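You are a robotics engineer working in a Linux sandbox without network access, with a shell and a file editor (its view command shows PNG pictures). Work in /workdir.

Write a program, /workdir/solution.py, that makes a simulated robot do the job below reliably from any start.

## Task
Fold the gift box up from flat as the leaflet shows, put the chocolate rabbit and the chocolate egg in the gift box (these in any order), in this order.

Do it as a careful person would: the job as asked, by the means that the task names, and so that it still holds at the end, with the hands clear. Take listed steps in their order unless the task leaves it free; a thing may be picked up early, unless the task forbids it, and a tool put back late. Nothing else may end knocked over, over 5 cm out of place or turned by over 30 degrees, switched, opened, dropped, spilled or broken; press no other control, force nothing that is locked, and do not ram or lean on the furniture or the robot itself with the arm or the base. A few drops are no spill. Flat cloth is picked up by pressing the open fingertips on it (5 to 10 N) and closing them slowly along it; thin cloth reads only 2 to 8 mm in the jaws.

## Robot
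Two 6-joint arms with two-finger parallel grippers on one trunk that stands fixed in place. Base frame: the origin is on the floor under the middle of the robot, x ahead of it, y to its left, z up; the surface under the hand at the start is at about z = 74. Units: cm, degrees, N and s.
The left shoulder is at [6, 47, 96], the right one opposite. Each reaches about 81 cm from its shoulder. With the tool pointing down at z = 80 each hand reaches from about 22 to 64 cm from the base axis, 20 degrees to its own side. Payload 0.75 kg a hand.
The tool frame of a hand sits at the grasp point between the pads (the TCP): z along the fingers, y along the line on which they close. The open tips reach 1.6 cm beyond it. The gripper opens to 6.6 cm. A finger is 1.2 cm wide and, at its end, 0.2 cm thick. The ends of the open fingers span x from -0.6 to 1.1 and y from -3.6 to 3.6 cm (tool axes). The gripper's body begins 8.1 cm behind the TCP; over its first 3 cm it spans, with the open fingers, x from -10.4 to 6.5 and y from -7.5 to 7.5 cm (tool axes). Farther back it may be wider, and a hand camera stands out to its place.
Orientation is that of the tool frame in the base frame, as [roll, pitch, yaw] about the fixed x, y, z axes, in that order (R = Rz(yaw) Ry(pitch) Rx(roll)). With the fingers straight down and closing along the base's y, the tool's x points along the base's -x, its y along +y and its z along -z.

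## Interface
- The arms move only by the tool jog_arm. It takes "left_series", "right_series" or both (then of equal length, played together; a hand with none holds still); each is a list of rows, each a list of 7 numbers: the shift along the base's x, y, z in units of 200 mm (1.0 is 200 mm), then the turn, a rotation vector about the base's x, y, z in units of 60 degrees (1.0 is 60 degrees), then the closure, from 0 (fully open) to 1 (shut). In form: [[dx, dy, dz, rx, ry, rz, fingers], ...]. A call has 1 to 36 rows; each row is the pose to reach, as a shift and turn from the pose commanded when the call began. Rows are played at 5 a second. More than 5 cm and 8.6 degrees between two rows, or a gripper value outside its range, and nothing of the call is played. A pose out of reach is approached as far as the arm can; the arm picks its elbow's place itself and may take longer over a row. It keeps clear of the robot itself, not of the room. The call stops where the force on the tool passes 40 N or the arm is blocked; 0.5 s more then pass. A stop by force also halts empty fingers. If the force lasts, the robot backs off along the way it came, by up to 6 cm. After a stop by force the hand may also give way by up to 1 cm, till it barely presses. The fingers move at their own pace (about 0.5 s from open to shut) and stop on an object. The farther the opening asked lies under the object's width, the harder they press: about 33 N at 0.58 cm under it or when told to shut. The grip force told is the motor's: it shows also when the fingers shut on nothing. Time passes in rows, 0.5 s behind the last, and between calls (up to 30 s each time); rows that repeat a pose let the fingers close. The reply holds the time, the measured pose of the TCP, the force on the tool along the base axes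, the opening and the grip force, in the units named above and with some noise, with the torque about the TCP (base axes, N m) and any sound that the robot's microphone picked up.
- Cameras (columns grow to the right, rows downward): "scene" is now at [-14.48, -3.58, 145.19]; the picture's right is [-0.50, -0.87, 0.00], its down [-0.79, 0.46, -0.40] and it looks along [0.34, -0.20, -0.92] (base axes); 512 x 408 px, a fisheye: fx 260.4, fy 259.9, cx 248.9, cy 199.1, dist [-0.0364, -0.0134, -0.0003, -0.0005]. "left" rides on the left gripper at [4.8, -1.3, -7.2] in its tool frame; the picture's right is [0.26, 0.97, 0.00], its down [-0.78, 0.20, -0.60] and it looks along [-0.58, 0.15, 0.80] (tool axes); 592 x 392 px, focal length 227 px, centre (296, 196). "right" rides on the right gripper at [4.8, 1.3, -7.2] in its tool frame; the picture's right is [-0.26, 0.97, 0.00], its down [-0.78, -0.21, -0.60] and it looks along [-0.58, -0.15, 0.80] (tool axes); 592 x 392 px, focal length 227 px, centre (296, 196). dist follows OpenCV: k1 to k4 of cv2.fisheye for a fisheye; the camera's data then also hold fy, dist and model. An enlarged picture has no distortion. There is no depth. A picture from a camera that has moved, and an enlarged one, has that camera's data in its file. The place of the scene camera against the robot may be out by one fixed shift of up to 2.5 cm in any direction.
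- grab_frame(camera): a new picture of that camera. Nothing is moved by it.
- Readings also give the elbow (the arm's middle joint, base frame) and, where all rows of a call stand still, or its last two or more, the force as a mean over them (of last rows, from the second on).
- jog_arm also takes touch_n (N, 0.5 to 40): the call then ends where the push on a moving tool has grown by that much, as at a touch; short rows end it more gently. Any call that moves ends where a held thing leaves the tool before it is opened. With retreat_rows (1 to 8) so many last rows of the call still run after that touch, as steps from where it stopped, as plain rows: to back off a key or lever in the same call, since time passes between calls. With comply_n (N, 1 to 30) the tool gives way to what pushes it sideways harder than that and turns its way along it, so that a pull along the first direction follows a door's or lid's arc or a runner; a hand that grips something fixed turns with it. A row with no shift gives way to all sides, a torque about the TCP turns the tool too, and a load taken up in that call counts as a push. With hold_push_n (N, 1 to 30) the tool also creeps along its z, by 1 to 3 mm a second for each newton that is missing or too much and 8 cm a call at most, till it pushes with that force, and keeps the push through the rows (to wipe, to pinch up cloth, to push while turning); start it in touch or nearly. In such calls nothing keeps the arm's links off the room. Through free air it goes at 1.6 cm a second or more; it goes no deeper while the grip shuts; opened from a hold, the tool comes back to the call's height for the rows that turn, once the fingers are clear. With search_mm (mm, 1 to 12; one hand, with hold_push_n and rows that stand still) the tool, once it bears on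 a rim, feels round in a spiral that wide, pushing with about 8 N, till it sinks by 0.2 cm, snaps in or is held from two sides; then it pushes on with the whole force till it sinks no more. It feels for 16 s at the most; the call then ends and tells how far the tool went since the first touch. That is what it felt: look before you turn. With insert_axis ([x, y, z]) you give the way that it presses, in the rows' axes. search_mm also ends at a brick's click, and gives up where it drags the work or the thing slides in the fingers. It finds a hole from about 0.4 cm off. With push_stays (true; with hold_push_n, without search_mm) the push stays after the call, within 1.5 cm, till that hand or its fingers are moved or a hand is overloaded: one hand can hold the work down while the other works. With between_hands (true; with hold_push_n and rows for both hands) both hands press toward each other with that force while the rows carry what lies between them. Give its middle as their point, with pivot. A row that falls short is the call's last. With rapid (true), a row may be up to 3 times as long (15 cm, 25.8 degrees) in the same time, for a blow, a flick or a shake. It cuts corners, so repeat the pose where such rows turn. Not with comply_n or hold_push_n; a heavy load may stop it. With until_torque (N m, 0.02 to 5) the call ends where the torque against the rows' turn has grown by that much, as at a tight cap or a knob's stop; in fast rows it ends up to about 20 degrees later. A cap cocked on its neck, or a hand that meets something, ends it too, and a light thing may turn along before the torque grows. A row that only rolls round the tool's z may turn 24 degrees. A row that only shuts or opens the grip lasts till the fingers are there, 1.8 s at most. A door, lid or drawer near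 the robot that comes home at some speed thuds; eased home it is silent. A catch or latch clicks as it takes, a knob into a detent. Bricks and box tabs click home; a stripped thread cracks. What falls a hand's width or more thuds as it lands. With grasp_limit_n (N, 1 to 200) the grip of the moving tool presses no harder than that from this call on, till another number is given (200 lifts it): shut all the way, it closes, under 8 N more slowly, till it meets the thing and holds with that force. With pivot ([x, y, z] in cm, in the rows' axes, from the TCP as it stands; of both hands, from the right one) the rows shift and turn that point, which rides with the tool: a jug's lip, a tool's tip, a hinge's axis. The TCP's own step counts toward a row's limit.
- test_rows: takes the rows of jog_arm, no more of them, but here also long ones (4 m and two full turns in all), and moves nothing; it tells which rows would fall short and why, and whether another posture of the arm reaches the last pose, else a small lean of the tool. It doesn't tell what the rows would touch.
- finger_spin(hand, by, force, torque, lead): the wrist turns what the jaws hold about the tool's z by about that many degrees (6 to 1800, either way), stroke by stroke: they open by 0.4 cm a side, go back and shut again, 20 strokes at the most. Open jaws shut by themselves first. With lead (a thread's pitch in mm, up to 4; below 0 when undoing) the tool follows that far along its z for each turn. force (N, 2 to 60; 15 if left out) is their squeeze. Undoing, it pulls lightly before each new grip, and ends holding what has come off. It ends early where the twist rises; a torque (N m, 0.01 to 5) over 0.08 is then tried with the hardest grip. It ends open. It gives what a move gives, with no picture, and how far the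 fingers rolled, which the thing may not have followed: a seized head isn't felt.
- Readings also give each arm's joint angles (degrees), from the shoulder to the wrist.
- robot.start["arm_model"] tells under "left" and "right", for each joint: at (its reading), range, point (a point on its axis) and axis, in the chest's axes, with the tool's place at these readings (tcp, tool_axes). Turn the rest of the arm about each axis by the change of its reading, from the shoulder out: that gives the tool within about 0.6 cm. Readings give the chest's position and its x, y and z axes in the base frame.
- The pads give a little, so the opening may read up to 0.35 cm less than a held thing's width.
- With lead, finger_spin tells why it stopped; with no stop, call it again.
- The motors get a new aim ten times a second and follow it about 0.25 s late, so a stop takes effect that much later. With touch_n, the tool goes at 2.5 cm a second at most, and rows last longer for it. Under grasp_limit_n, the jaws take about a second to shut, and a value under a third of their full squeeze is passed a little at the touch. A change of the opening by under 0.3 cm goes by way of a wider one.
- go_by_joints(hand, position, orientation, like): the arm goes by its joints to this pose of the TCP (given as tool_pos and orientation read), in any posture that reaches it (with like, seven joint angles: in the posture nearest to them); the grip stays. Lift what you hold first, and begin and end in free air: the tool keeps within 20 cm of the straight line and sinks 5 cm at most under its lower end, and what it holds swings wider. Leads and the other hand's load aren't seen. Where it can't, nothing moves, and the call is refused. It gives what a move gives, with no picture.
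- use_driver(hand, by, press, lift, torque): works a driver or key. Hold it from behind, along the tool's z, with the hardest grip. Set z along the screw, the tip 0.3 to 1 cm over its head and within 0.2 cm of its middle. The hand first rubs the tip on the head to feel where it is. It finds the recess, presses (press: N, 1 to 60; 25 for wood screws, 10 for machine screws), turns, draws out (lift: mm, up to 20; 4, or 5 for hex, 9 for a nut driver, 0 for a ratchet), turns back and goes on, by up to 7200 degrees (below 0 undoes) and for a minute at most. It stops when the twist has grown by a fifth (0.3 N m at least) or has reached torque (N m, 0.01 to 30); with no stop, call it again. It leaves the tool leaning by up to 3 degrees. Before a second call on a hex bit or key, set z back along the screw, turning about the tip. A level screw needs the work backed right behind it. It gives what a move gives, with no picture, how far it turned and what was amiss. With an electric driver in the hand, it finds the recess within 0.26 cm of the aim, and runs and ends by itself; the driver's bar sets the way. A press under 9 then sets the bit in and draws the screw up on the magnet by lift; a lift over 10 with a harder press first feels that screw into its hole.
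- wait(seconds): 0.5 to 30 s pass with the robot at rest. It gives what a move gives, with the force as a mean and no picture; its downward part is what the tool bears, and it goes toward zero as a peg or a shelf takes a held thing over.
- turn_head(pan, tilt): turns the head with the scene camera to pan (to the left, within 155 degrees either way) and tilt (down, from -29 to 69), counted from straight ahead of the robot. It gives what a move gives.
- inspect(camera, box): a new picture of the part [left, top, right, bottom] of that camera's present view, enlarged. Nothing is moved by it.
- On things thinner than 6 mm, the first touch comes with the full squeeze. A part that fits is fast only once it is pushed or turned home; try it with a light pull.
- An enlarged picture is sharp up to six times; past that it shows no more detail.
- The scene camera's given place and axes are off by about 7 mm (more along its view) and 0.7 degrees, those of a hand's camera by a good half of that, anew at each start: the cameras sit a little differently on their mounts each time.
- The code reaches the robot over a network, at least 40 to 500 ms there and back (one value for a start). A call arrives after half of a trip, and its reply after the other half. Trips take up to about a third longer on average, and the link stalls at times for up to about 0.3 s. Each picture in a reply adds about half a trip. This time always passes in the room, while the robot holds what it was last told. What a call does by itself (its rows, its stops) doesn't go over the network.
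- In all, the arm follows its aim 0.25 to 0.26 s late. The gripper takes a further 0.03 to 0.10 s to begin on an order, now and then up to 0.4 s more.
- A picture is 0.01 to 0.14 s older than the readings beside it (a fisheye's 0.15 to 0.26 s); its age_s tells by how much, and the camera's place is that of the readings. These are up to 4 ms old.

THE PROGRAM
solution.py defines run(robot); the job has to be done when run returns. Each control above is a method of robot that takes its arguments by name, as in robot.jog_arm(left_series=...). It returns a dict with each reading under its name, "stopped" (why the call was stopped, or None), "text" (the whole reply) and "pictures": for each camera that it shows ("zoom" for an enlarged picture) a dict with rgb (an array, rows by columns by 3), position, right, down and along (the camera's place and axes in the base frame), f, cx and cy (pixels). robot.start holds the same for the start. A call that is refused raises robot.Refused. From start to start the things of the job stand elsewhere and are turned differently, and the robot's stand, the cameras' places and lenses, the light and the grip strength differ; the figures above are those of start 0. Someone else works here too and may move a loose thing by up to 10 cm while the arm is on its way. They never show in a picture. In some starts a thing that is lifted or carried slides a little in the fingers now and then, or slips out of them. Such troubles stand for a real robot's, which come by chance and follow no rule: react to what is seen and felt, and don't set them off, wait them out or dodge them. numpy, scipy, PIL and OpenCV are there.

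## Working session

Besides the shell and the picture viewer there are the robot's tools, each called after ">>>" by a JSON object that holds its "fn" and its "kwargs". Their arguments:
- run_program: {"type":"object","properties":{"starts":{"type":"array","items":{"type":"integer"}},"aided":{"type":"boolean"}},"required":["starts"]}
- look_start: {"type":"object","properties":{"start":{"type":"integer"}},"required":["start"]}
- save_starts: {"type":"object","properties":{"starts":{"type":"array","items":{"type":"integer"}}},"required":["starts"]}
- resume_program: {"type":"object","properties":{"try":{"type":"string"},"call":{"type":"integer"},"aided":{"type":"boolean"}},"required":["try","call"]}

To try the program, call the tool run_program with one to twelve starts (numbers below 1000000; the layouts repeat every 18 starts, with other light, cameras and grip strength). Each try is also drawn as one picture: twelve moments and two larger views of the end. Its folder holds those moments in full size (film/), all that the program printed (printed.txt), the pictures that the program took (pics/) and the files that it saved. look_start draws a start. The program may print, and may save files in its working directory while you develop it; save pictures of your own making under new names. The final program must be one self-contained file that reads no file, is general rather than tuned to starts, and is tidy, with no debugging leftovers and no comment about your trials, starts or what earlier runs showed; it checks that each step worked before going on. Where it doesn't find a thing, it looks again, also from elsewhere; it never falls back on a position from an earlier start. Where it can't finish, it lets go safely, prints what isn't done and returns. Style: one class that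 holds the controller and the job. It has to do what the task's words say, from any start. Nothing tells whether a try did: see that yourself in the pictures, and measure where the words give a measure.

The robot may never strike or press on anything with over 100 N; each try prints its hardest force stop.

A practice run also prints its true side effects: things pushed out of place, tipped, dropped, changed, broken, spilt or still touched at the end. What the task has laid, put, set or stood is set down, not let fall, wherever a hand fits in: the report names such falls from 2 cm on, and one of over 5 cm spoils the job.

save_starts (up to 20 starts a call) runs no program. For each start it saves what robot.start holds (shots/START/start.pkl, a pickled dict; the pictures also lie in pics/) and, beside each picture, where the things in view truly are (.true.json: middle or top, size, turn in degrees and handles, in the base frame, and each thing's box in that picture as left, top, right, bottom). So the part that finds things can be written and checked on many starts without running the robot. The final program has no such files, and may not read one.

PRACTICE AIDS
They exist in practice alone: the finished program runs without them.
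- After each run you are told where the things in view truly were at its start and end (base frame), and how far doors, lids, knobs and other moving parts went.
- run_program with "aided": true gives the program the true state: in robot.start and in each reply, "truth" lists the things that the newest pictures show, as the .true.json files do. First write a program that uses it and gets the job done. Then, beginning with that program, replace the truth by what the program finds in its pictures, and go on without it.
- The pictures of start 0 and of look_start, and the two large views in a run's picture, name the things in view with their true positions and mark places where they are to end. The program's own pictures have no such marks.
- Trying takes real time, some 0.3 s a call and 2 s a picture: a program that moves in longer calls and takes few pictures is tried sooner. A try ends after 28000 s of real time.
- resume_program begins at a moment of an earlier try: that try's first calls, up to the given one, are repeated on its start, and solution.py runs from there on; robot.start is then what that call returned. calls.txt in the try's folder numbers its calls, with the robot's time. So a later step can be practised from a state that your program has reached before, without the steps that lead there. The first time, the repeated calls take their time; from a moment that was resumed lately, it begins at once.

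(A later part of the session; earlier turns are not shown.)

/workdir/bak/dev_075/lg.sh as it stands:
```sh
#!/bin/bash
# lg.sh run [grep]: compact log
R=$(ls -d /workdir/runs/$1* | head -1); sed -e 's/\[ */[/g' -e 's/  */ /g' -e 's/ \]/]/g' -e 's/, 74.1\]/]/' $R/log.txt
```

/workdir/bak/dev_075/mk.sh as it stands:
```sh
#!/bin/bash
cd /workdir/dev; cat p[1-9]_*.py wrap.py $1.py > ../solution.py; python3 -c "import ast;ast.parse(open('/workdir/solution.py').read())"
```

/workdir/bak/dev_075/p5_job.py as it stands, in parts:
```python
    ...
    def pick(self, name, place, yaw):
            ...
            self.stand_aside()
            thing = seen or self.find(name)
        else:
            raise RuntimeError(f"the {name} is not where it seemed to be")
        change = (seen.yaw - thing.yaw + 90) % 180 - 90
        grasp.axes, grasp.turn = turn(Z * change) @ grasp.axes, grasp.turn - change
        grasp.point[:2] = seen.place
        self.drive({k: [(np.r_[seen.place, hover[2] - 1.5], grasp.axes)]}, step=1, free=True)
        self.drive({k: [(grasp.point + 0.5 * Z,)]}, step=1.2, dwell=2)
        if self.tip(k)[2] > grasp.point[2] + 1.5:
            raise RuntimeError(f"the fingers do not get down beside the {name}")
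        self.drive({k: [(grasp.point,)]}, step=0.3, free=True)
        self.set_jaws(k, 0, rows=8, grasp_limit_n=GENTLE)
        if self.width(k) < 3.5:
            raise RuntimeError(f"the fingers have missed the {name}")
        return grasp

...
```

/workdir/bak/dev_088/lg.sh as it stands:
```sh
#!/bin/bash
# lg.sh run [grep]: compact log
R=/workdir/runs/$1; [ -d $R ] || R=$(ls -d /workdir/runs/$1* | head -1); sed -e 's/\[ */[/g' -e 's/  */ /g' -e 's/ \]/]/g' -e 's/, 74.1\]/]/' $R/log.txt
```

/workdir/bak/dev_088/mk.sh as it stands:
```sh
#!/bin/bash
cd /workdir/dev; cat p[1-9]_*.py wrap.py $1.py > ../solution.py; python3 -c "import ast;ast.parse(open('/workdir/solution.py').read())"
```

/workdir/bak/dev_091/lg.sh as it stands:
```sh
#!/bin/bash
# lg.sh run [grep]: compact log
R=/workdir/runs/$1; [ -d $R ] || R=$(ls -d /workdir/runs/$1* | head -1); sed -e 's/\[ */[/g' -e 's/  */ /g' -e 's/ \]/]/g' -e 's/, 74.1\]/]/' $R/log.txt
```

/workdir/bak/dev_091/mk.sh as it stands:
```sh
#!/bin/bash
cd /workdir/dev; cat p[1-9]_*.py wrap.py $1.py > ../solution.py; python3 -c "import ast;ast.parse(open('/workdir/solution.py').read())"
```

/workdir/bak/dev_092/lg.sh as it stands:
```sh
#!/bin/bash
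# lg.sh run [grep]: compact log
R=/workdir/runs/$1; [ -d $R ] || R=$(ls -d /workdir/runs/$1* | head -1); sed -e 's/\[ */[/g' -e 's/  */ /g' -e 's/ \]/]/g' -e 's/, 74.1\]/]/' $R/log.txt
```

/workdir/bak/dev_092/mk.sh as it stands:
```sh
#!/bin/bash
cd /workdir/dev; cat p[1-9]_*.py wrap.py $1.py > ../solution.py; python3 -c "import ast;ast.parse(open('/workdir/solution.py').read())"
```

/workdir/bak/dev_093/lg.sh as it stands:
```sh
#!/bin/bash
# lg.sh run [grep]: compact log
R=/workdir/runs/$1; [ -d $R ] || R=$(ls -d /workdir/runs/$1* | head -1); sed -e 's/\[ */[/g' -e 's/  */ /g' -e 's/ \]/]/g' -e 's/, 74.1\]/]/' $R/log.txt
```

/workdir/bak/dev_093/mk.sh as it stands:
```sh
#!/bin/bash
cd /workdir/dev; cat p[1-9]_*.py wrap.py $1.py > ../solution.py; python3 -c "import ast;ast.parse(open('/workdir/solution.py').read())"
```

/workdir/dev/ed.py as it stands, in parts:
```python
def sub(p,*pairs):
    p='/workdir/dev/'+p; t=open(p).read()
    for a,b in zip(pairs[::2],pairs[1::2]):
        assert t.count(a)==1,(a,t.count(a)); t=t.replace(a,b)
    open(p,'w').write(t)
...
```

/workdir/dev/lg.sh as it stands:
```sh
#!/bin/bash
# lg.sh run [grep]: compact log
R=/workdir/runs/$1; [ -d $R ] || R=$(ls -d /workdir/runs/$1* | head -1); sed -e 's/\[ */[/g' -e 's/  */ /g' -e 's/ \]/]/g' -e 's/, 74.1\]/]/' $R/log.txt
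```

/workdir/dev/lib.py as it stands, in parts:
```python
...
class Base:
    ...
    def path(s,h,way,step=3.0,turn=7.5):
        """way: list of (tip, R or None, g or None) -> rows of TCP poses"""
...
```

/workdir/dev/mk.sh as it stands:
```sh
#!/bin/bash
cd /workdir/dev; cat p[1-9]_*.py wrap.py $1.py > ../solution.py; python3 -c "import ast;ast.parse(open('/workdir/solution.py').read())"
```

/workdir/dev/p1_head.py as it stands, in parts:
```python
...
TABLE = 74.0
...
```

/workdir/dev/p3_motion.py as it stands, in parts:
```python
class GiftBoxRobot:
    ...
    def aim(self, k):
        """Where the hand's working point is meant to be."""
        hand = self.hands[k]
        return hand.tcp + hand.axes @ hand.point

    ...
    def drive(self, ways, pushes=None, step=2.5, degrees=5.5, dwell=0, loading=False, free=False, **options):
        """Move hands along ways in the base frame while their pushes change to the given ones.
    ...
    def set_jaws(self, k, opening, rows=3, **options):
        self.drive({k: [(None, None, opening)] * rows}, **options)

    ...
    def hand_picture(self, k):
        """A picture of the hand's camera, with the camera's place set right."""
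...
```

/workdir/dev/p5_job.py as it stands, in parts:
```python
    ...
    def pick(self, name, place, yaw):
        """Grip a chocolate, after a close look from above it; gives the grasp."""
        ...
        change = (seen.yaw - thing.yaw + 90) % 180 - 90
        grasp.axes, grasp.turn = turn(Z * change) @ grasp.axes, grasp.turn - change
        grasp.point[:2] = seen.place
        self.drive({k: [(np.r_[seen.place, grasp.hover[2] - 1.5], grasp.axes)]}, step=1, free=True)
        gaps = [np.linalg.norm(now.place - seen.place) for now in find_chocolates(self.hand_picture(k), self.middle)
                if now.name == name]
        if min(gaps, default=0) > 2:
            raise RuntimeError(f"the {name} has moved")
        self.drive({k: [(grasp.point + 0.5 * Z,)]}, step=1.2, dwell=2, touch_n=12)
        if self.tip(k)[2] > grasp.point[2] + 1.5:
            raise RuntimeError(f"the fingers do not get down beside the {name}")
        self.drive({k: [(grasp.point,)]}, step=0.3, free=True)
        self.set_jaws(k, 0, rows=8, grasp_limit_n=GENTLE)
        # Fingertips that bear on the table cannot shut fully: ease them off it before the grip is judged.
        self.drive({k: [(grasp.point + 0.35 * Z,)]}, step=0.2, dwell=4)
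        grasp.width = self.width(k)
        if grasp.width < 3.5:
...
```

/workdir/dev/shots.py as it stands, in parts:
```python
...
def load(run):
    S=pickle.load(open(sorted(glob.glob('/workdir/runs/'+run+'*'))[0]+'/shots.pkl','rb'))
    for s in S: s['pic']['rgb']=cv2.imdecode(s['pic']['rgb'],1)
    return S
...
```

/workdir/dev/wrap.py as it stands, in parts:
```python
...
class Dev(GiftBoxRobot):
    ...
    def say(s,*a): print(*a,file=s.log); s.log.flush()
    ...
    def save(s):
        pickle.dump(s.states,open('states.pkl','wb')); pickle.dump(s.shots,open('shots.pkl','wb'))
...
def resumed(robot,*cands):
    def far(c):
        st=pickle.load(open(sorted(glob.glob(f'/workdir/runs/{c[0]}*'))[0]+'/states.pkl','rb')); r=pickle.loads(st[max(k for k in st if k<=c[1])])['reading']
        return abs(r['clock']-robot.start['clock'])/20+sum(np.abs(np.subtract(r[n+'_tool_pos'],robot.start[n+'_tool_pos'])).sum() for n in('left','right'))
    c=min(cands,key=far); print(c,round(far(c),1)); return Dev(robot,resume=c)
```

```bash
cd /workdir; cat dev/p2_see.py; ls runs | tail -30; df -h /workdir | tail -1
```

```text
# ---------------------------------------------------------------- the folds

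def panels(folds):
    """The corners of the blank's panels in the box frame, each with the number of its shade, from back to front.

    The folds are named ("wall", k), ("ear", k, side), ("end", k) and ("flap", k) in the hands' own coordinates.
    """
    def sheet(shade, k, origin, across, along, outline):
        return shade, (origin + np.array(outline) @ [across, along] + Z * CARD / 2) * [k, k, 1]

    def rectangle(shade, k, origin, across, along, length, half):
        return sheet(shade, k, origin, across, along, [(0, -half), (length, -half), (length, half), (0, half)])

    low, high = [rectangle(1, 1, -HALF_WIDTH * X, X, Y, 2 * HALF_WIDTH, HALF_LENGTH)], []
    for k in SIDES:
        end, flap = folds["end", k], folds["end", k] + folds["flap", k]
        up = Y * cos(end) + Z * sin(end)
        low.append(rectangle(1 if end < 25 else 6 + k, k, HALF_LENGTH * Y, up, X, WALL, 6.35))
        (low if flap < 25 else high).append(rectangle(
            7 + k, k, HALF_LENGTH * Y + WALL * up, Y * cos(flap) + Z * sin(flap), X, 5.3, HALF_WIDTH))
    walls = {}
    for k in SIDES:
        angle, shade = folds["wall", k], 3 + k
        up, inward = X * cos(angle) + Z * sin(angle), Z * cos(angle) - X * sin(angle)
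        walls[k] = [rectangle(shade, k, HALF_WIDTH * X, up, Y, 4.7, 9)]
        for end in SIDES:
            ear = folds["ear", end, end * k]
            walls[k].append(sheet(shade, k, HALF_WIDTH * X + 9 * end * k * Y, up,
                                  Y * end * k * cos(ear) + inward * sin(ear), EAR))
    return low + walls[LEFT] + high + walls[RIGHT]


def measure_folds(picture, middle, yaw, folds):
    """The fold angles at which the panels explain a scene picture best.

    A low panel and a steep one can show alike, so a fold that is expected to be low is only searched there.
    """
    card, light = card_mask(picture), np.log(colours(picture)[1])
    card = cv2.morphologyEx(card.astype(np.uint8), cv2.MORPH_CLOSE, np.ones((3, 3))).ravel() > 0
    light, axes = light.ravel()[card], turn(Z * yaw)

    def misfit(trial):
        shades = np.zeros(picture["rgb"].shape[:2], np.uint8)
        for shade, corners in panels(trial):
            pixels = (16 * project(picture, middle + corners @ axes.T)).astype(np.int32)
            cv2.fillConvexPoly(shades, pixels, shade, shift=4)
        shades = shades.ravel()
        inside = shades[card]
        counts, sums, squares = (np.bincount(inside, weights, 9)[1:] for weights in (None, light, light ** 2))
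        spread = squares - sums ** 2 / np.maximum(counts, 1)
        return np.count_nonzero((shades > 0) != card) + 3 * spread.sum()

    for _ in range(2):
        for name in [name for name in folds if name[0] != "flap"]:
            if name[0] == "end":
                ends, most = ((20, 40, 55, 75, 90), 180) if folds[name] else ((0,), 110)
                trials = [{name: a, ("flap", name[1]): b} for a in ends for b in range(0, most + 1, 5)]
            elif name[0] == "wall":
                trials = [{name: a} for a in (range(0, 36) if folds[name] < 36 else range(36, 95, 2))]
            else:
                trials = [{name: a} for a in range(-45, 31 if folds[name] < 45 else 121, 15)]
            folds = min(({**folds, **trial} for trial in trials), key=misfit)
    return folds


# ---------------------------------------------------------------- the chocolates

def chocolate_blobs(picture):
    """The pixels of each patch that is redder than the mat, the chocolates it may be, and if mat lies around it."""
    red, green, blue = np.log(colours(picture, 0.6))
    bluest = blue - red > np.percentile(blue - red, 70)
    redder, bluer, lighter = (layer - np.median(layer[bluest]) for layer in (red - green, blue - green, green))
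    mat = (np.abs(redder) < 0.15) & (np.abs(bluer) < 0.15) & (lighter > -1.1)
    # The first test tells chocolate from wood, the second from the card whose colour it takes on in the box.
    for mask in (redder + 0.5 * bluer > 0.14, redder + 0.25 * bluer > 0.27):
        labels, _ = ndimage.label(ndimage.binary_opening(mask, iterations=2))
        for label in np.flatnonzero(np.bincount(labels.ravel())[1:] > 150) + 1:
            blob = ndimage.binary_fill_holes(labels == label)
            ray = on_level(picture, np.argwhere(blob).mean(0)[::-1], 2) - picture["position"]
            depth = ndimage.distance_transform_edt(blob) - ndimage.distance_transform_edt(~blob)
            depth *= np.linalg.norm(ray) / picture["f"]
            if depth.max() < 0.9 or np.linalg.norm(ray[:2]) > -1.5 * ray[2]:
                continue
            cores, count = ndimage.label(depth > 1.4)
            parts, on_mat = [blob], mat[(depth < 0) & (depth > -1.5)].mean() > 0.35
            if count == 2:  # perhaps both chocolates, side by side
                nearest = cores[tuple(ndimage.distance_transform_edt(cores == 0, return_indices=True)[1])]
                parts += [blob & (nearest == core) for core in (1, 2)]
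            for part in parts:
                brown = np.median(bluer[part]) < -0.24 * np.median(redder[part])
                names = ("rabbit", "egg") if brown else ("egg", "rabbit")
                yield np.argwhere(part)[:, ::-1], names if part is blob else names[:1], on_mat


def placed_balls(thing):
    """The balls that make up a chocolate where it rests, and the point to grip it by."""
    balls, rests = CHOCOLATES[thing.name]
    roll, grip = rests[thing.rest]
    points = np.vstack([balls[:, :3], grip]) @ turn(Y * roll).T @ turn(Z * (thing.yaw + 90 * bool(roll))).T
    points += np.r_[thing.place - points[-1, :2], TABLE - (points[:-1, 2] - balls[:, 3]).min()]
    return np.c_[points[:-1], balls[:, 3]], points[-1]


def fit_chocolate(picture, pixels, name):
    """The rest, place and yaw (of the line to grip along) in which a chocolate covers the given pixels best."""
    span, seen = np.ptp(pixels, axis=0).max(), on_level(picture, pixels, 2)[:, :2].mean(0)
    corner, window = pixels.min(0) - span // 2, np.zeros((2 * span + 2, 2 * span + 2), np.uint8)
    window[tuple((pixels - corner).T[::-1])] = 1

    def drawn(rest, x):
        balls, _ = placed_balls(SimpleNamespace(name=name, rest=rest, place=x[:2], yaw=20 * x[2]))
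        sizes = balls[:, 3] * picture["f"] / ((balls[:, :3] - picture["position"]) @ picture["along"]).clip(1)
        image = np.zeros_like(window)
        for centre, size in zip(16 * (project(picture, balls[:, :3]) - corner), 16 * sizes):
            cv2.circle(image, centre.astype(int).tolist(), int(size), 1, -1, shift=4)
        return image

    def misfit(x, rest):
        image = drawn(rest, x)
        return np.count_nonzero(image ^ window) / np.count_nonzero(image | window)

    starts = []
    for rest, yaw in product(range(len(CHOCOLATES[name][1])), range(0, 360, 20)):
        x = np.r_[seen, yaw / 20]
        shown = np.argwhere(drawn(rest, x))[:, ::-1] + corner
        x[:2] += seen - on_level(picture, shown, 2)[:, :2].mean(0) if len(shown) else 0
        starts.append((misfit(x, rest), rest, x))
    things = []
    for _, rest, x in sorted(starts, key=lambda start: start[0])[:4]:
        fit = minimize(misfit, x, (rest,), "Nelder-Mead",
                       options=dict(initial_simplex=x + 0.4 * np.eye(4, 3, -1), xatol=0.02, fatol=0.002))
        things.append(SimpleNamespace(name=name, rest=rest, place=fit.x[:2], yaw=20 * fit.x[2], misfit=fit.fun))
    return min(things, key=lambda thing: thing.misfit)


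def find_chocolates(picture, box):
    """The chocolates that a picture seems to show on the mat or the box, the best fit first."""
    fits, found = [], []
    for pixels, names, on_mat in chocolate_blobs(picture):
        seen = on_level(picture, pixels, 2)[:, :2]
        small, large = np.sqrt(np.linalg.eigvalsh(np.cov(seen.T)).clip(0))
        if (0.8 < small < 2.6 and large < 6.5 and np.all(np.abs(seen.mean(0) - (45, 0)) < (30, 57))
                and (on_mat or np.linalg.norm(seen.mean(0) - box[:2]) < 22)):
            for name in names:
                fits.append(fit_chocolate(picture, pixels, name))
                fits[-1].misfit += 0.06 * (name != names[0])
    for thing in sorted(fits, key=lambda thing: thing.misfit):
        if thing.misfit < 0.35 and all(np.linalg.norm(thing.place - other.place) > 3.5 for other in found):
            found.append(thing)
    return found
092_start75
092_start76
092_start77
092_start79
092_start80
092_start82
092_start83
092_start86
092_start87
092_start89
093_start101
093_start104
093_start107
093_start91
093_start94
093_start98
094_start104
095_start94
096_start110
096_start111
096_start112
096_start113
096_start114
096_start115
096_start116
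096_start117
096_start120
096_start121
096_start122
096_start124
/dev/vda        252G  3.8G   78G   5% /
```

```bash
cd /workdir; ls runs/096_start112 runs/096_start112/pics | head -30; for r in runs/09[236]_start*; do echo -n "$(basename $r): "; dev/lg.sh $(basename $r) | awk '/== pick\[.egg/{f=1;n=0} f&&/ egg r0/{printf "%s %s y%s true %s %s %s | ", $4,$5,$6,$9,$10,$11} f&&/ w[0-9]/{match($0,/ w[0-9.]+/); w=substr($0,RSTART+2,RLENGTH-2); if(w<6){printf "%s ",w; n++}} n>=3&&f{f=0; printf " || "}'; echo; done | cut -c1-260
```

```text
runs/096_start112:
calls.txt
film.png
log.txt
printed.txt
shots.pkl
solution.py
states.pkl
092_start72: [28.7 -40.7] yy17 true [27.7, -40.6] 102.0 | 0.0 [27.7 -40.3] yy13 true [27.7, -40.6] 102.0 | 4.4 4.4  || 
092_start73: [33.6 -32.2] yy342 true [33.3, -31.7] 71.0 | 4.6 4.6 4.6  || 
092_start75: [35.6 -21.] yy131 true [36.2, -21.5] -137.0 | 4.6 4.5 4.5  || [35.7 -28.9] yy131 true [36.1, -29.3] -138.0 | 4.6 4.6 4.6  || 
092_start76: [32.2 -34.4] yy244 true [32.9, -35.3] -23.0 | 4.6 4.6 4.6  || [36.1 -39.] yy246 true [36.8, -39.8] -21.0 | 4.5 4.5 4.5  || 
092_start77: [31.1 -26.9] yy2 true [31.0, -27.6] 93.0 | 4.6 4.6 4.6  || [36.3 -34.9] yy3 true [36.0, -35.3] 93.0 | 4.6 4.6 4.6  || 
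092_start79: [34.9 -29.8] yy243 true [36.0, -30.3] -23.0 | 4.6 4.6 4.6  || 
092_start80: 
092_start82: [36.5 -33.] yy283 true [37.1, -33.2] 15.0 | 4.6 4.6 4.6  || 
092_start83: [33.5 -31.7] yy121 true [33.7, -31.8] -149.0 | 4.5 4.5 4.5  || 
092_start86: [37.6 -36.7] yy104 true [37.5, -36.8] -167.0 | 4.6 4.6 4.6  || 
092_start87: [30.9 -34.1] yy17 true [31.1, -34.5] 109.0 | 4.5 4.5 4.5  || 
092_start89: [33.7 -41.3] yy81 true [33.7, -41.1] 172.0 | 4.9 4.6 4.6  || 
093_start101: [33.5 -32.] yy120 true [33.7, -31.8] -149.0 | 4.4 4.4 4.4  || 
093_start104: 
093_start107: [33.7 -41.2] yy82 true [33.7, -41.1] 172.0 | 5.4 4.6 4.6  || 
093_start91: [33.7 -32.1] yy342 true [33.3, -31.7] 71.0 | 4.6 4.6 4.6  || 
093_start94: [32.1 -34.4] yy243 true [32.8, -35.3] -23.0 | 4.6 4.6 4.6  || [36.3 -38.9] yy248 true [37.0, -39.8] -19.0 | 0.0 0.0 1.5  || [39.3 -33.4] yy247 true [40.0, -34.3] -21.0 | 4.6 4.6 4.6  || 
093_start98: [49.5 -38.1] yy172 true [49.3, -38.0] -99.0 | 4.5 4.5 4.5  || 
096_start110: [31.5 -37.7] yy119 true [31.7, -37.2] -152.0 | 5.6 4.5 4.5  || 
096_start111: [35.8 -20.9] yy130 true [36.2, -21.5] -137.0 | 4.5 4.5 4.5  || [35.8 -28.8] yy131 true [36.1, -29.3] -136.0 | 4.6 4.5 4.5  || 
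096_start112: [32.1 -34.4] yy243 true [32.8, -35.3] -23.0 | 4.6 4.6 4.6  || [36.1 -38.9] yy247 true [36.9, -39.7] -19.0 | 4.5 4.0 2.6  || [36.8 -38.7] yy249 true [37.5, -39.5] -18.0 | 4.6 3.8 2.2  || [37.5 -38.6] yy252 true [38.2, -39.3] -15.0 | 4.6 3.9 2.3  |
096_start113: [31.2 -26.9] yy1 true [31.0, -27.6] 93.0 | 4.6 4.6 4.6  || [36.4 -34.9] yy2 true [36.1, -35.4] 93.0 | 4.6 4.6 4.6  || 
096_start114: [43.2 -30.5] yy118 true [43.3, -30.4] -151.0 | 4.6 4.6 4.6  || 
096_start115: [35. -29.8] yy244 true [36.0, -30.3] -23.0 | 4.6 4.6 4.6  || 
096_start116: [49.2 -37.9] yy170 true [49.3, -38.0] -99.0 | 4.6 4.6 4.6  || 
096_start117: [58.7 -42.] yy100 true [59.6, -42.6] -170.0 | 4.6 4.5 4.5  || 
096_start120: [22.4 -34.6] yy139 true [22.0, -33.0] -137.0 | [22.2 -34.3] yy134 true [22.0, -33.0] -137.0 | 4.5 4.5 4.5  || [36.5 -32.5] yy138 true [36.3, -31.8] -132.0 | 4.6 4.5 4.5  || 
096_start121: [47.5 -26.] yy16 true [47.4, -25.8] 107.0 | 4.6 4.6 4.6  || [45.8 -29.] yy15 true [45.7, -28.8] 107.0 | 4.6 4.6 4.6  || 
096_start122: [37.5 -36.9] yy104 true [37.5, -36.8] -167.0 | 5.0 4.5 4.5  || 
096_start124: [47.9 -28.9] yy9 true [47.8, -29.1] 99.0 | 4.6 4.6 4.6  || ls: cannot access 'runs/096_start112/pics': No such file or directory
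```

```bash
cd /workdir; dev/lg.sh 096_start112 | awk '/== pick\[.egg/{f=1;n=0} f{print; n++} n>13{f=0}' | cut -c1-150 | sed -n '1,16p;72,130p'; cat /tmp/g1.py 2>/dev/null | head -20; python3 - <<'E'
import pickle,sys
sys.path.insert(0,'/workdir/dev')
import numpy as np
np.set_printoptions(precision=2,suppress=True)
st=pickle.load(open('/workdir/runs/096_start112/states.pkl','rb'))
last=None
for n in sorted(st):
    d=pickle.loads(st[n]); e=np.r_[d['hands'][1].error,d['hands'][-1].error]
    if last is None or np.abs(e-last).max()>0.01: print(n,d['tag'],e); last=e
E
```

```text
== pick['egg'] #36
 grasp -1 [0. -0.] spin -23 turn 0 score 1.3
#37 r[2.8 21.7 8.5] e[-0. -0.2 -0.] F6 w6.6
#38 egg r0 [32.1 -34.4] y243 m0.05 true [32.8, -35.3] -23.0
#39 r[3.1 21.8 7.] e[-0. -0.1 0.] F7 w6.6
#41 r[3.1 21.9 1.8] e[0.1 0. -0.] F7 w6.6
#42 r[3.2 21.9 1.2] e[0.1 0. -0.1] F7 w6.6
#43 r[3.2 21.9 1.2] e[0.1 0.1 -0.1] F6 w4.6
#44 r[3. 21.9 1.9] e[-0. 0. 0.3] F12 w4.6 egg=[33.0, -35.2, 76.3]-23,0
#45 r[2.8 21.8 3.1] e[-0.3 -0. 0.3] F11 w4.6 egg=[33.3, -35.1, 77.5]-23,1
#46 r[-0.5 26.9 2.8] e[-0.2 0. 0.] F12 w4.6 egg=[37.1, -39.7, 77.2]-19,0
== put['egg', 0] #46
#47 r[-0.6 26.9 2.4] e[-0.2 0. 0.1] F6 w4.6 egg=[37.2, -39.7, 76.8]-19,0
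#48 r[-0.3 26.9 1.1] e[0.1 0. 0.1] F9 w4.6 egg=[36.9, -39.7, 75.5]-19,0
== pick['egg'] #529
 grasp -1 [0. -0.] spin -19 turn -71 score 1.2
 grasp -1 [0. -0.] spin -8 turn -82 score 1.2
#618 r[-2.7 38.8 8.4] e[0. 0.1 -0.1] F7 w6.5
#619 egg r0 [38.7 -38.2] y256 m0.04 true [39.5, -38.9] -10.0
#620 r[-2.6 38.8 7.] e[-0. -0.1 0.] F7 w6.5
#622 r[-2.5 38.9 1.8] e[0.1 0. -0.] F6 w6.5
#623 r[-2.5 39. 1.3] e[0.1 0.1 -0.] F6 w6.5
#624 r[-2.4 39. 1.1] e[0.2 0.1 -0.2] F8 w4.6
#625 r[-2.5 39. 1.8] e[0.1 0.1 0.1] F11 w4.6 egg=[39.6, -38.8, 76.2]-10,0
#626 glance [-0. -0.] err [0.2 0.2] 
#627 r[-2.8 38.8 3.1] e[-0.2 -0.1 0.3] F11 w4.6 egg=[39.9, -38.7, 77.5]-10,1
#628 r[-0.3 3.6 8.3] e[-0.3 -0.2 0.3] F21 w4.6 egg=[36.4, -4.2, 82.4]-87,4
#629 glance [-0. 0.] err [0.2 0.2] 
== put['egg'] #629
import sys; sys.path.insert(0,'/workdir/dev')
exec(''.join(open('/workdir/dev/'+f).read() for f in ['p1_head.py','p2_see.py','p3_motion.py','p4_fold.py','p5_job.py','wrap.py']))
class R: 
    start=pickle.load(open('/workdir/shots/8/start.pkl','rb'))
import os; os.chdir('/tmp')
s=Dev(R); s.middle=np.array([35.5,1,74]); s.yaw=0
def pose(k,place,att,op,point):
    ax=s.facing(k,*att); return (s.spot(k,*place)-ax@np.array(point),ax,op)
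0 survey[] [0. 0. 0. 0. 0. 0.]
27 calibrate[] [-0.06 -0.35 -0.06  0.06  0.35 -0.33]
82 drag[] [-0.06 -0.35 -0.03  0.06  0.35 -0.17]
94 crease[1] [-0.06 -0.35 -0.03  0.06  0.35 -0.46]
100 crease[1] [-0.06 -0.35 -0.25  0.06  0.35 -0.46]
116 drag[] [-0.06 -0.35 -0.09  0.06  0.35 -0.29]
131 crease[-1] [-0.06 -0.35 -0.02  0.06  0.35 -0.29]
137 crease[-1] [-0.06 -0.35 -0.02  0.06  0.35 -0.48]
155 raise_wall[-1] [-0.06 -0.35 -0.1   0.06  0.35 -0.48]
161 raise_wall[-1] [-0.06 -0.35 -0.1   0.06  0.35 -0.47]
179 drag[] [-0.06 -0.35 -0.11  0.06  0.35 -0.34]
191 raise_wall[1] [-0.06 -0.35 -0.11  0.06  0.35 -0.41]
197 raise_wall[1] [-0.06 -0.35 -0.29  0.06  0.35 -0.41]
215 drag[1, 0] [-0.06 -0.35 -0.11  0.06  0.35 -0.32]
226 fold_ears[1, 30] [-0.06 -0.35 -0.11  0.06  0.35 -0.35]
252 bend_flap[1] [-0.06 -0.35 -0.17  0.06  0.35 -0.35]
277 fold_ears[-1, 30] [-0.06 -0.35 -0.08  0.06  0.35 -0.35]
303 bend_flap[-1] [-0.06 -0.35 -0.08  0.06  0.35 -0.25]
328 fold_ears[1, 90] [-0.06 -0.35 -0.08  0.06  0.35 -0.4 ]
390 right_walls[-1] [-0.06 -0.35 -0.07  0.06  0.35 -0.4 ]
413 curl_flap[1] [-0.06 -0.35 -0.07  0.06  0.35 -0.35]
474 curl_flap[-1] [-0.06 -0.35 -0.09  0.06  0.35 -0.36]
496 curl_flap[-1] [-0.06 -0.35 -0.08  0.06  0.35 -0.36]
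```

```bash
cd /workdir; python3 - <<'E'
import sys; sys.path.insert(0,'dev')
from ed import *
sub('p5_job.py',"step=1.2, dwell=2, touch_n=12)","step=1.2, dwell=2)")
E
cat dev/ed.py; grep -n "touch_n" dev/p*.py
cat > dev/e22.py <<'E'

def run(robot):
    s=resumed(robot,('096_start112',529))
    import PIL.Image
    def shot(n): PIL.Image.fromarray(s.hand_picture(-1)['rgb']).save(f'g{n}.png')
    old=s.set_jaws
    def jaws(k,o,**a):
        if o==0: shot(0)
        old(k,o,**a)
        if o==0: shot(1)
    s.set_jaws=jaws
    try:
        try:
            g=s.pick('egg',np.array([36,-3.]),0)
            shot(2)
        except RuntimeError as e: s.say(e)
        s.set_jaws=old
        s.set_jaws(-1,6.6,rows=5)
        p=s.aim(-1)
        for z in (1.2,1.0,0.8,0.6,0.4,0.2,0,-0.2,-0.4):
            s.drive({-1:[(np.r_[p[:2],TABLE+z],)]},step=0.2,dwell=2)
            if np.linalg.norm(s.reading['right_wrist_force'])>25: break
    finally: s.save()
E
dev/mk.sh e22; sed -n '527,540p' runs/096_start112/calls.txt | cut -c1-120
```

```text
def sub(p,*pairs):
    p='/workdir/dev/'+p; t=open(p).read()
    for a,b in zip(pairs[::2],pairs[1::2]):
        assert t.count(a)==1,(a,t.count(a)); t=t.replace(a,b)
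    open(p,'w').write(t)
def put(p,name,text):
    """replace a method or function by name (text includes its def line)"""
    import re
    p='/workdir/dev/'+p; t=open(p).read(); m=re.search(r'^( *)def '+name+r'\(',t,re.M); ind=m.group(1)
    e=re.search(r'\n\n+(?= {0,%d}[^ \n])'%len(ind),t[m.start():]); end=m.start()+e.start() if e else len(t.rstrip())
    open(p,'w').write(t[:m.start()]+text.strip('\n')+t[end:])
527 1154.0 s jog_arm
528 1154.4 s inspect
529 1156.1 s inspect
530 1159.6 s jog_arm
531 1160.0 s grab_frame
532 1165.4 s jog_arm
533 1165.9 s grab_frame
534 1171.5 s jog_arm
535 1173.3 s jog_arm
536 1177.0 s jog_arm
537 1179.1 s jog_arm
538 1179.5 s inspect
539 1181.5 s jog_arm
540 1183.3 s jog_arm
```

>>> {"fn": "resume_program", "kwargs": {"try": "096_start112", "call": 529, "aided": true}}

```text
start 112: the program crashed; ended at 1142 s after 0 calls; force stops 0; side effects: none; picture: runs/097_start112/film.png
truly, at the start (base frame, cm): gift box middle [32.4, -12.6, 74.1], turned -84.0 degrees; chocolate rabbit middle [29.6, 19.2, 77.9], turned 104.0 degrees; gift box inside top [32.8, -12.6, 74.3], turned -84.0 degrees; chocolate egg middle [32.8, -35.3, 75.5], turned -23.0 degrees; gift box left inner wall middle [30.5, 4.4, 74.1], turned to 0.0 degrees (shut 90.0, open 0.0); gift box left wall top middle [30.8, 1.8, 74.1], turned to 0.0 degrees (shut 90.0, open 0.0); gift box left back ear middle [39.5, -0.1, 74.1], turned to 0.0 degrees (shut 90.0, open 0.0); gift box left outer wall middle [31.1, -0.9, 74.1], turned to 0.0 degrees (shut 90.0, open 0.0); leaflet middle [57.3, -1.2, 87.3], turned -92.0 degrees; gift box left front ear middle [22.7, -1.9, 74.1], turned to 0.0 degrees (shut 90.0, open 0.0); gift box back wall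 middle [40.9, -11.7, 74.1], turned to -0.0 degrees (shut 90.0, open 0.0); gift box right inner wall middle [34.3, -29.7, 74.1], turned to 0.0 degrees (shut 90.0, open 0.0); gift box right wall top middle [34.0, -27.0, 74.1], turned to 0.0 degrees (shut 90.0, open 0.0); gift box front wall middle [23.9, -13.6, 74.1], turned to 0.0 degrees (shut 90.0, open 0.0); gift box right outer wall middle [33.7, -24.3, 74.1], turned to 0.0 degrees (shut 90.0, open 0.0); gift box right back ear middle [42.1, -23.3, 74.1], turned to 0.0 degrees (shut 90.0, open 0.0)
truly, at the end (base frame, cm): gift box middle [36.0, -0.2, 74.1], turned -91.0 degrees; chocolate rabbit middle [36.4, 41.3, 77.9], turned 105.0 degrees; gift box inside top [36.4, -0.2, 74.3], turned -91.0 degrees; chocolate egg middle [36.9, -39.8, 75.5], turned -19.0 degrees; gift box right wall top middle [35.7, -12.4, 78.1], turned to 79.0 degrees (shut 90.0, open 0.0); gift box right inner wall middle [35.8, -9.9, 79.0], turned to 35.9 degrees (shut 90.0, open 0.0); gift box right outer wall middle [35.7, -11.1, 76.0], turned to 50.5 degrees (shut 90.0, open 0.0); gift box left wall top middle [36.2, 8.8, 79.0], turned to 85.4 degrees (shut 90.0, open 0.0); gift box right front ear middle [32.2, -9.2, 76.6], turned to 88.5 degrees (shut 90.0, open 0.0); gift box right back ear middle [39.4, -9.4, 76.6], turned to 88.1 degrees (shut 90.0, open 0.0); gift box left outer wall middle [36.2, 9.1, 76.6], turned to 89.4 degrees (shut 90.0, open 0.0); gift box left inner wall middle [36.2, 8.4, 76.7], turned to 93.8 degrees (shut 90.0, open 0.0); gift box left back ear middle [39.8, 8.7, 76.6], turned to 89.5 degrees (shut 90.0, open 0.0)
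truly, parts that move: gift box left inner wall turns from 90 (shut) to 0 (open) degrees: 0 at the start, -4.4 to 96.3 on the way, 93.8 at the end; gift box left wall top turns from 90 (shut) to 0 (open) degrees: 0 at the start, 0 to 156 on the way, 85.4 at the end; gift box left back ear turns from 90 (shut) to 0 (open) degrees: 0 at the start, -27.9 to 166.9 on the way, 89.5 at the end; gift box left outer wall turns from 90 (shut) to 0 (open) degrees: 0 at the start, -0.3 to 90.8 on the way, 89.4 at the end; gift box left front ear turns from 90 (shut) to 0 (open) degrees: 0 at the start, -27.7 to 162.4 on the way, 89.5 at the end; gift box back wall turns from 90 (shut) to 0 (open) degrees: -0 at the start, -0 to 146.5 on the way, 86.8 at the end; gift box right inner wall turns from 90 (shut) to 0 (open) degrees: 0 at the start, 0 to 68.6 on the way, 35.9 at the end; gift box right wall top turns from 90 (shut) to 0 (open) degrees: 0 at the start, 0 to 146.2 on the way, 79 at the end
('096_start112', 529) 5.5
Traceback (most recent call last):
  File "solution.py", line 1554, in run
    g=s.pick('egg',np.array([36,-3.]),0)
  File "solution.py", line 1528, in g
    b=[x for x in a if isinstance(x,(str,int,list,tuple))]; s.tag=f'{name}{b}'; s.say(f'== {s.tag} #{s.n}'); s.snap()
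                                                                                                             ~~~~~~^^
  File "solution.py", line 1476, in snap
    s.states[s.n]=pickle.dumps(d)
                  ~~~~~~~~~~~~^^^
AttributeError: Can't get local object 'run.<locals>.jaws'
```

```bash
cd /workdir; grep -n "touch_n" dev/p*.py
cat > dev/e22.py <<'E'

import PIL.Image
class Dev2(Dev):
    shoot=True
    def shot(s,n): PIL.Image.fromarray(s.hand_picture(-1)['rgb']).save(f'g{n}.png')
    def set_jaws(s,k,o,**a):
        if o==0: s.shot(0)
        Dev.set_jaws(s,k,o,**a)
        if o==0: s.shot(1)
def run(robot):
    s=Dev2(robot,resume=('096_start112',529))
    try:
        try:
            g=s.pick('egg',np.array([36,-3.]),0)
            s.shot(2)
        except RuntimeError as e: s.say(e)
        s.set_jaws(-1,6.6,rows=5)
        p=s.aim(-1)
        for z in (1.2,1.0,0.8,0.6,0.4,0.2,0,-0.2,-0.4):
            s.drive({-1:[(np.r_[p[:2],TABLE+z],)]},step=0.2,dwell=2)
            if np.linalg.norm(s.reading['right_wrist_force'])>25: break
    finally: s.save()
E
dev/mk.sh e22
```

```text
(no output)
```

>>> {"fn": "resume_program", "kwargs": {"try": "096_start112", "call": 529, "aided": true}}

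```text
start 112: the program ran to its end; ended at 1172 s after 18 calls; force stops 0; side effects: none; picture: runs/098_start112/film.png
truly, at the start (base frame, cm): gift box middle [32.4, -12.6, 74.1], turned -84.0 degrees; chocolate rabbit middle [29.6, 19.2, 77.9], turned 104.0 degrees; gift box inside top [32.8, -12.6, 74.3], turned -84.0 degrees; chocolate egg middle [32.8, -35.3, 75.5], turned -23.0 degrees; gift box left inner wall middle [30.5, 4.4, 74.1], turned to 0.0 degrees (shut 90.0, open 0.0); gift box left wall top middle [30.8, 1.8, 74.1], turned to 0.0 degrees (shut 90.0, open 0.0); gift box left back ear middle [39.5, -0.1, 74.1], turned to 0.0 degrees (shut 90.0, open 0.0); gift box left outer wall middle [31.1, -0.9, 74.1], turned to 0.0 degrees (shut 90.0, open 0.0); leaflet middle [57.3, -1.2, 87.3], turned -92.0 degrees; gift box left front ear middle [22.7, -1.9, 74.1], turned to 0.0 degrees (shut 90.0, open 0.0); gift box back wall middle [40.9, -11.7, 74.1], turned to -0.0 degrees (shut 90.0, open 0.0); gift box right inner wall middle [34.3, -29.7, 74.1], turned to 0.0 degrees (shut 90.0, open 0.0); gift box right wall top middle [34.0, -27.0, 74.1], turned to 0.0 degrees (shut 90.0, open 0.0); gift box front wall middle [23.9, -13.6, 74.1], turned to 0.0 degrees (shut 90.0, open 0.0); gift box right outer wall middle [33.7, -24.3, 74.1], turned to 0.0 degrees (shut 90.0, open 0.0); gift box right back ear middle [42.1, -23.3, 74.1], turned to 0.0 degrees (shut 90.0, open 0.0)
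truly, at the end (base frame, cm): gift box middle [36.0, -0.2, 74.1], turned -91.0 degrees; chocolate rabbit middle [36.4, 41.3, 77.9], turned 105.0 degrees; gift box inside top [36.4, -0.2, 74.3], turned -91.0 degrees; chocolate egg middle [37.2, -39.6, 75.5], turned -19.0 degrees; gift box right wall top middle [35.7, -12.4, 78.1], turned to 79.0 degrees (shut 90.0, open 0.0); gift box right outer wall middle [35.7, -11.1, 76.0], turned to 50.5 degrees (shut 90.0, open 0.0); gift box right inner wall middle [35.8, -9.9, 79.0], turned to 35.9 degrees (shut 90.0, open 0.0); gift box right front ear middle [32.2, -9.2, 76.6], turned to 88.5 degrees (shut 90.0, open 0.0); glue stick middle [66.8, -58.5, 78.8], turned -70.0 degrees; gift box back wall middle [42.3, -0.4, 76.6], turned to 86.8 degrees (shut 90.0, open 0.0); gift box front wall middle [29.7, -0.1, 76.6], turned to 87.2 degrees (shut 90.0, open 0.0); gift box left wall top middle [36.2, 8.8, 79.0], turned to 85.4 degrees (shut 90.0, open 0.0); gift box left outer wall middle [36.2, 9.1, 76.6], turned to 89.4 degrees (shut 90.0, open 0.0); gift box left inner wall middle [36.2, 8.4, 76.7], turned to 93.8 degrees (shut 90.0, open 0.0); leaflet middle [57.3, -1.2, 87.3], turned -92.0 degrees
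truly, parts that move: gift box left inner wall turns from 90 (shut) to 0 (open) degrees: 0 at the start, 0 to 93.8 on the way, 93.8 at the end; gift box left wall top turns from 90 (shut) to 0 (open) degrees: 0 at the start, 0 to 85.4 on the way, 85.4 at the end; gift box left back ear turns from 90 (shut) to 0 (open) degrees: 0 at the start, 0 to 0 on the way, 0 at the end; gift box left outer wall turns from 90 (shut) to 0 (open) degrees: 0 at the start, 0 to 89.4 on the way, 89.4 at the end; gift box left front ear turns from 90 (shut) to 0 (open) degrees: 0 at the start, 0 to 0 on the way, 0 at the end; gift box back wall turns from 90 (shut) to 0 (open) degrees: -0 at the start, -0 to 86.8 on the way, 86.8 at the end; gift box right inner wall turns from 90 (shut) to 0 (open) degrees: 0 at the start, 0 to 35.9 on the way, 35.9 at the end; gift box right wall top turns from 90 (shut) to 0 (open) degrees: 0 at the start, 0 to 79 on the way, 79 at the end
```

```bash
cd /workdir; dev/lg.sh 098_start112 | cut -c1-150; ls runs/098_start112 runs/098_start112/pics; python3 -c "
from PIL import Image
import glob
ims=[Image.open(f'runs/098_start112/g{i}.png').convert('RGB') for i in range(3) if glob.glob(f'runs/098_start112/g{i}.png')]
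W=Image.new('RGB',(592*len(ims),392))
for i,m in enumerate(ims): W.paste(m,(592*i,0))
W.save('m.png')"
```

```text
== pick['egg', 0] #529
 grasp -1 [0. -0.] spin -19 turn -71 score 1.2
#530 r[0.2 39.4 8.2] e[0.4 -0.1 -0.3] F6 w6.6 egg=[36.9, -39.8, 75.5]-19,0 rabbit=[36.4, 41.3, 77.9]105,0 box=[36.0, -0.2]-91,0 BW=87 FW=87 LIW=94 LOW
#531 egg r0 [36.2 -39.] y248 m0.05 true [36.9, -39.8] -19.0
#532 r[0.2 39.5 6.9] e[0.2 -0.2 -0.1] F7 w6.6
#534 r[0.1 39.5 1.7] e[0.1 -0.1 -0.1] F7 w6.6
#535 r[0.1 39.6 1.2] e[0.2 -0.1 -0.1] F6 w6.6
#537 r[0.1 39.6 1.2] e[0.2 -0. -0.1] F8 w4.6
#539 r[-0.1 39.6 1.9] e[-0. -0.1 0.3] F10 w4.6 egg=[37.2, -39.6, 76.3]-19,0
#541 r[-0.1 39.6 2.] e[-0. -0.1 0.3] F11 w6.5 egg=[37.2, -39.6, 75.5]-19,0
#542 r[0.2 39.6 1.1] e[0.3 -0. -0.1] F7 w6.5
#543 r[0.2 39.6 0.9] e[0.2 0. -0.1] F5 w6.5
#544 r[0.2 39.7 0.7] e[0.3 0. -0.1] F6 w6.5
#545 r[0.2 39.7 0.6] e[0.2 0. 0.] F13 w6.5
#546 r[0.2 39.7 0.6] e[0.2 0. 0.2] F18 w6.5
#547 r[0.2 39.6 0.6] e[0.2 -0. 0.4] F28 w6.5
runs/098_start112:
calls.txt
film
film.png
g0.png
g1.png
g2.png
log.txt
pics
printed.txt
shots.pkl
solution.py
states.pkl

runs/098_start112/pics:
588_zoom.json
588_zoom.png
590_right.json
590_right.png
592_right.json
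592_right.png
595_right.json
595_right.png
597_right.json
597_right.png
599_right.json
599_right.png
```

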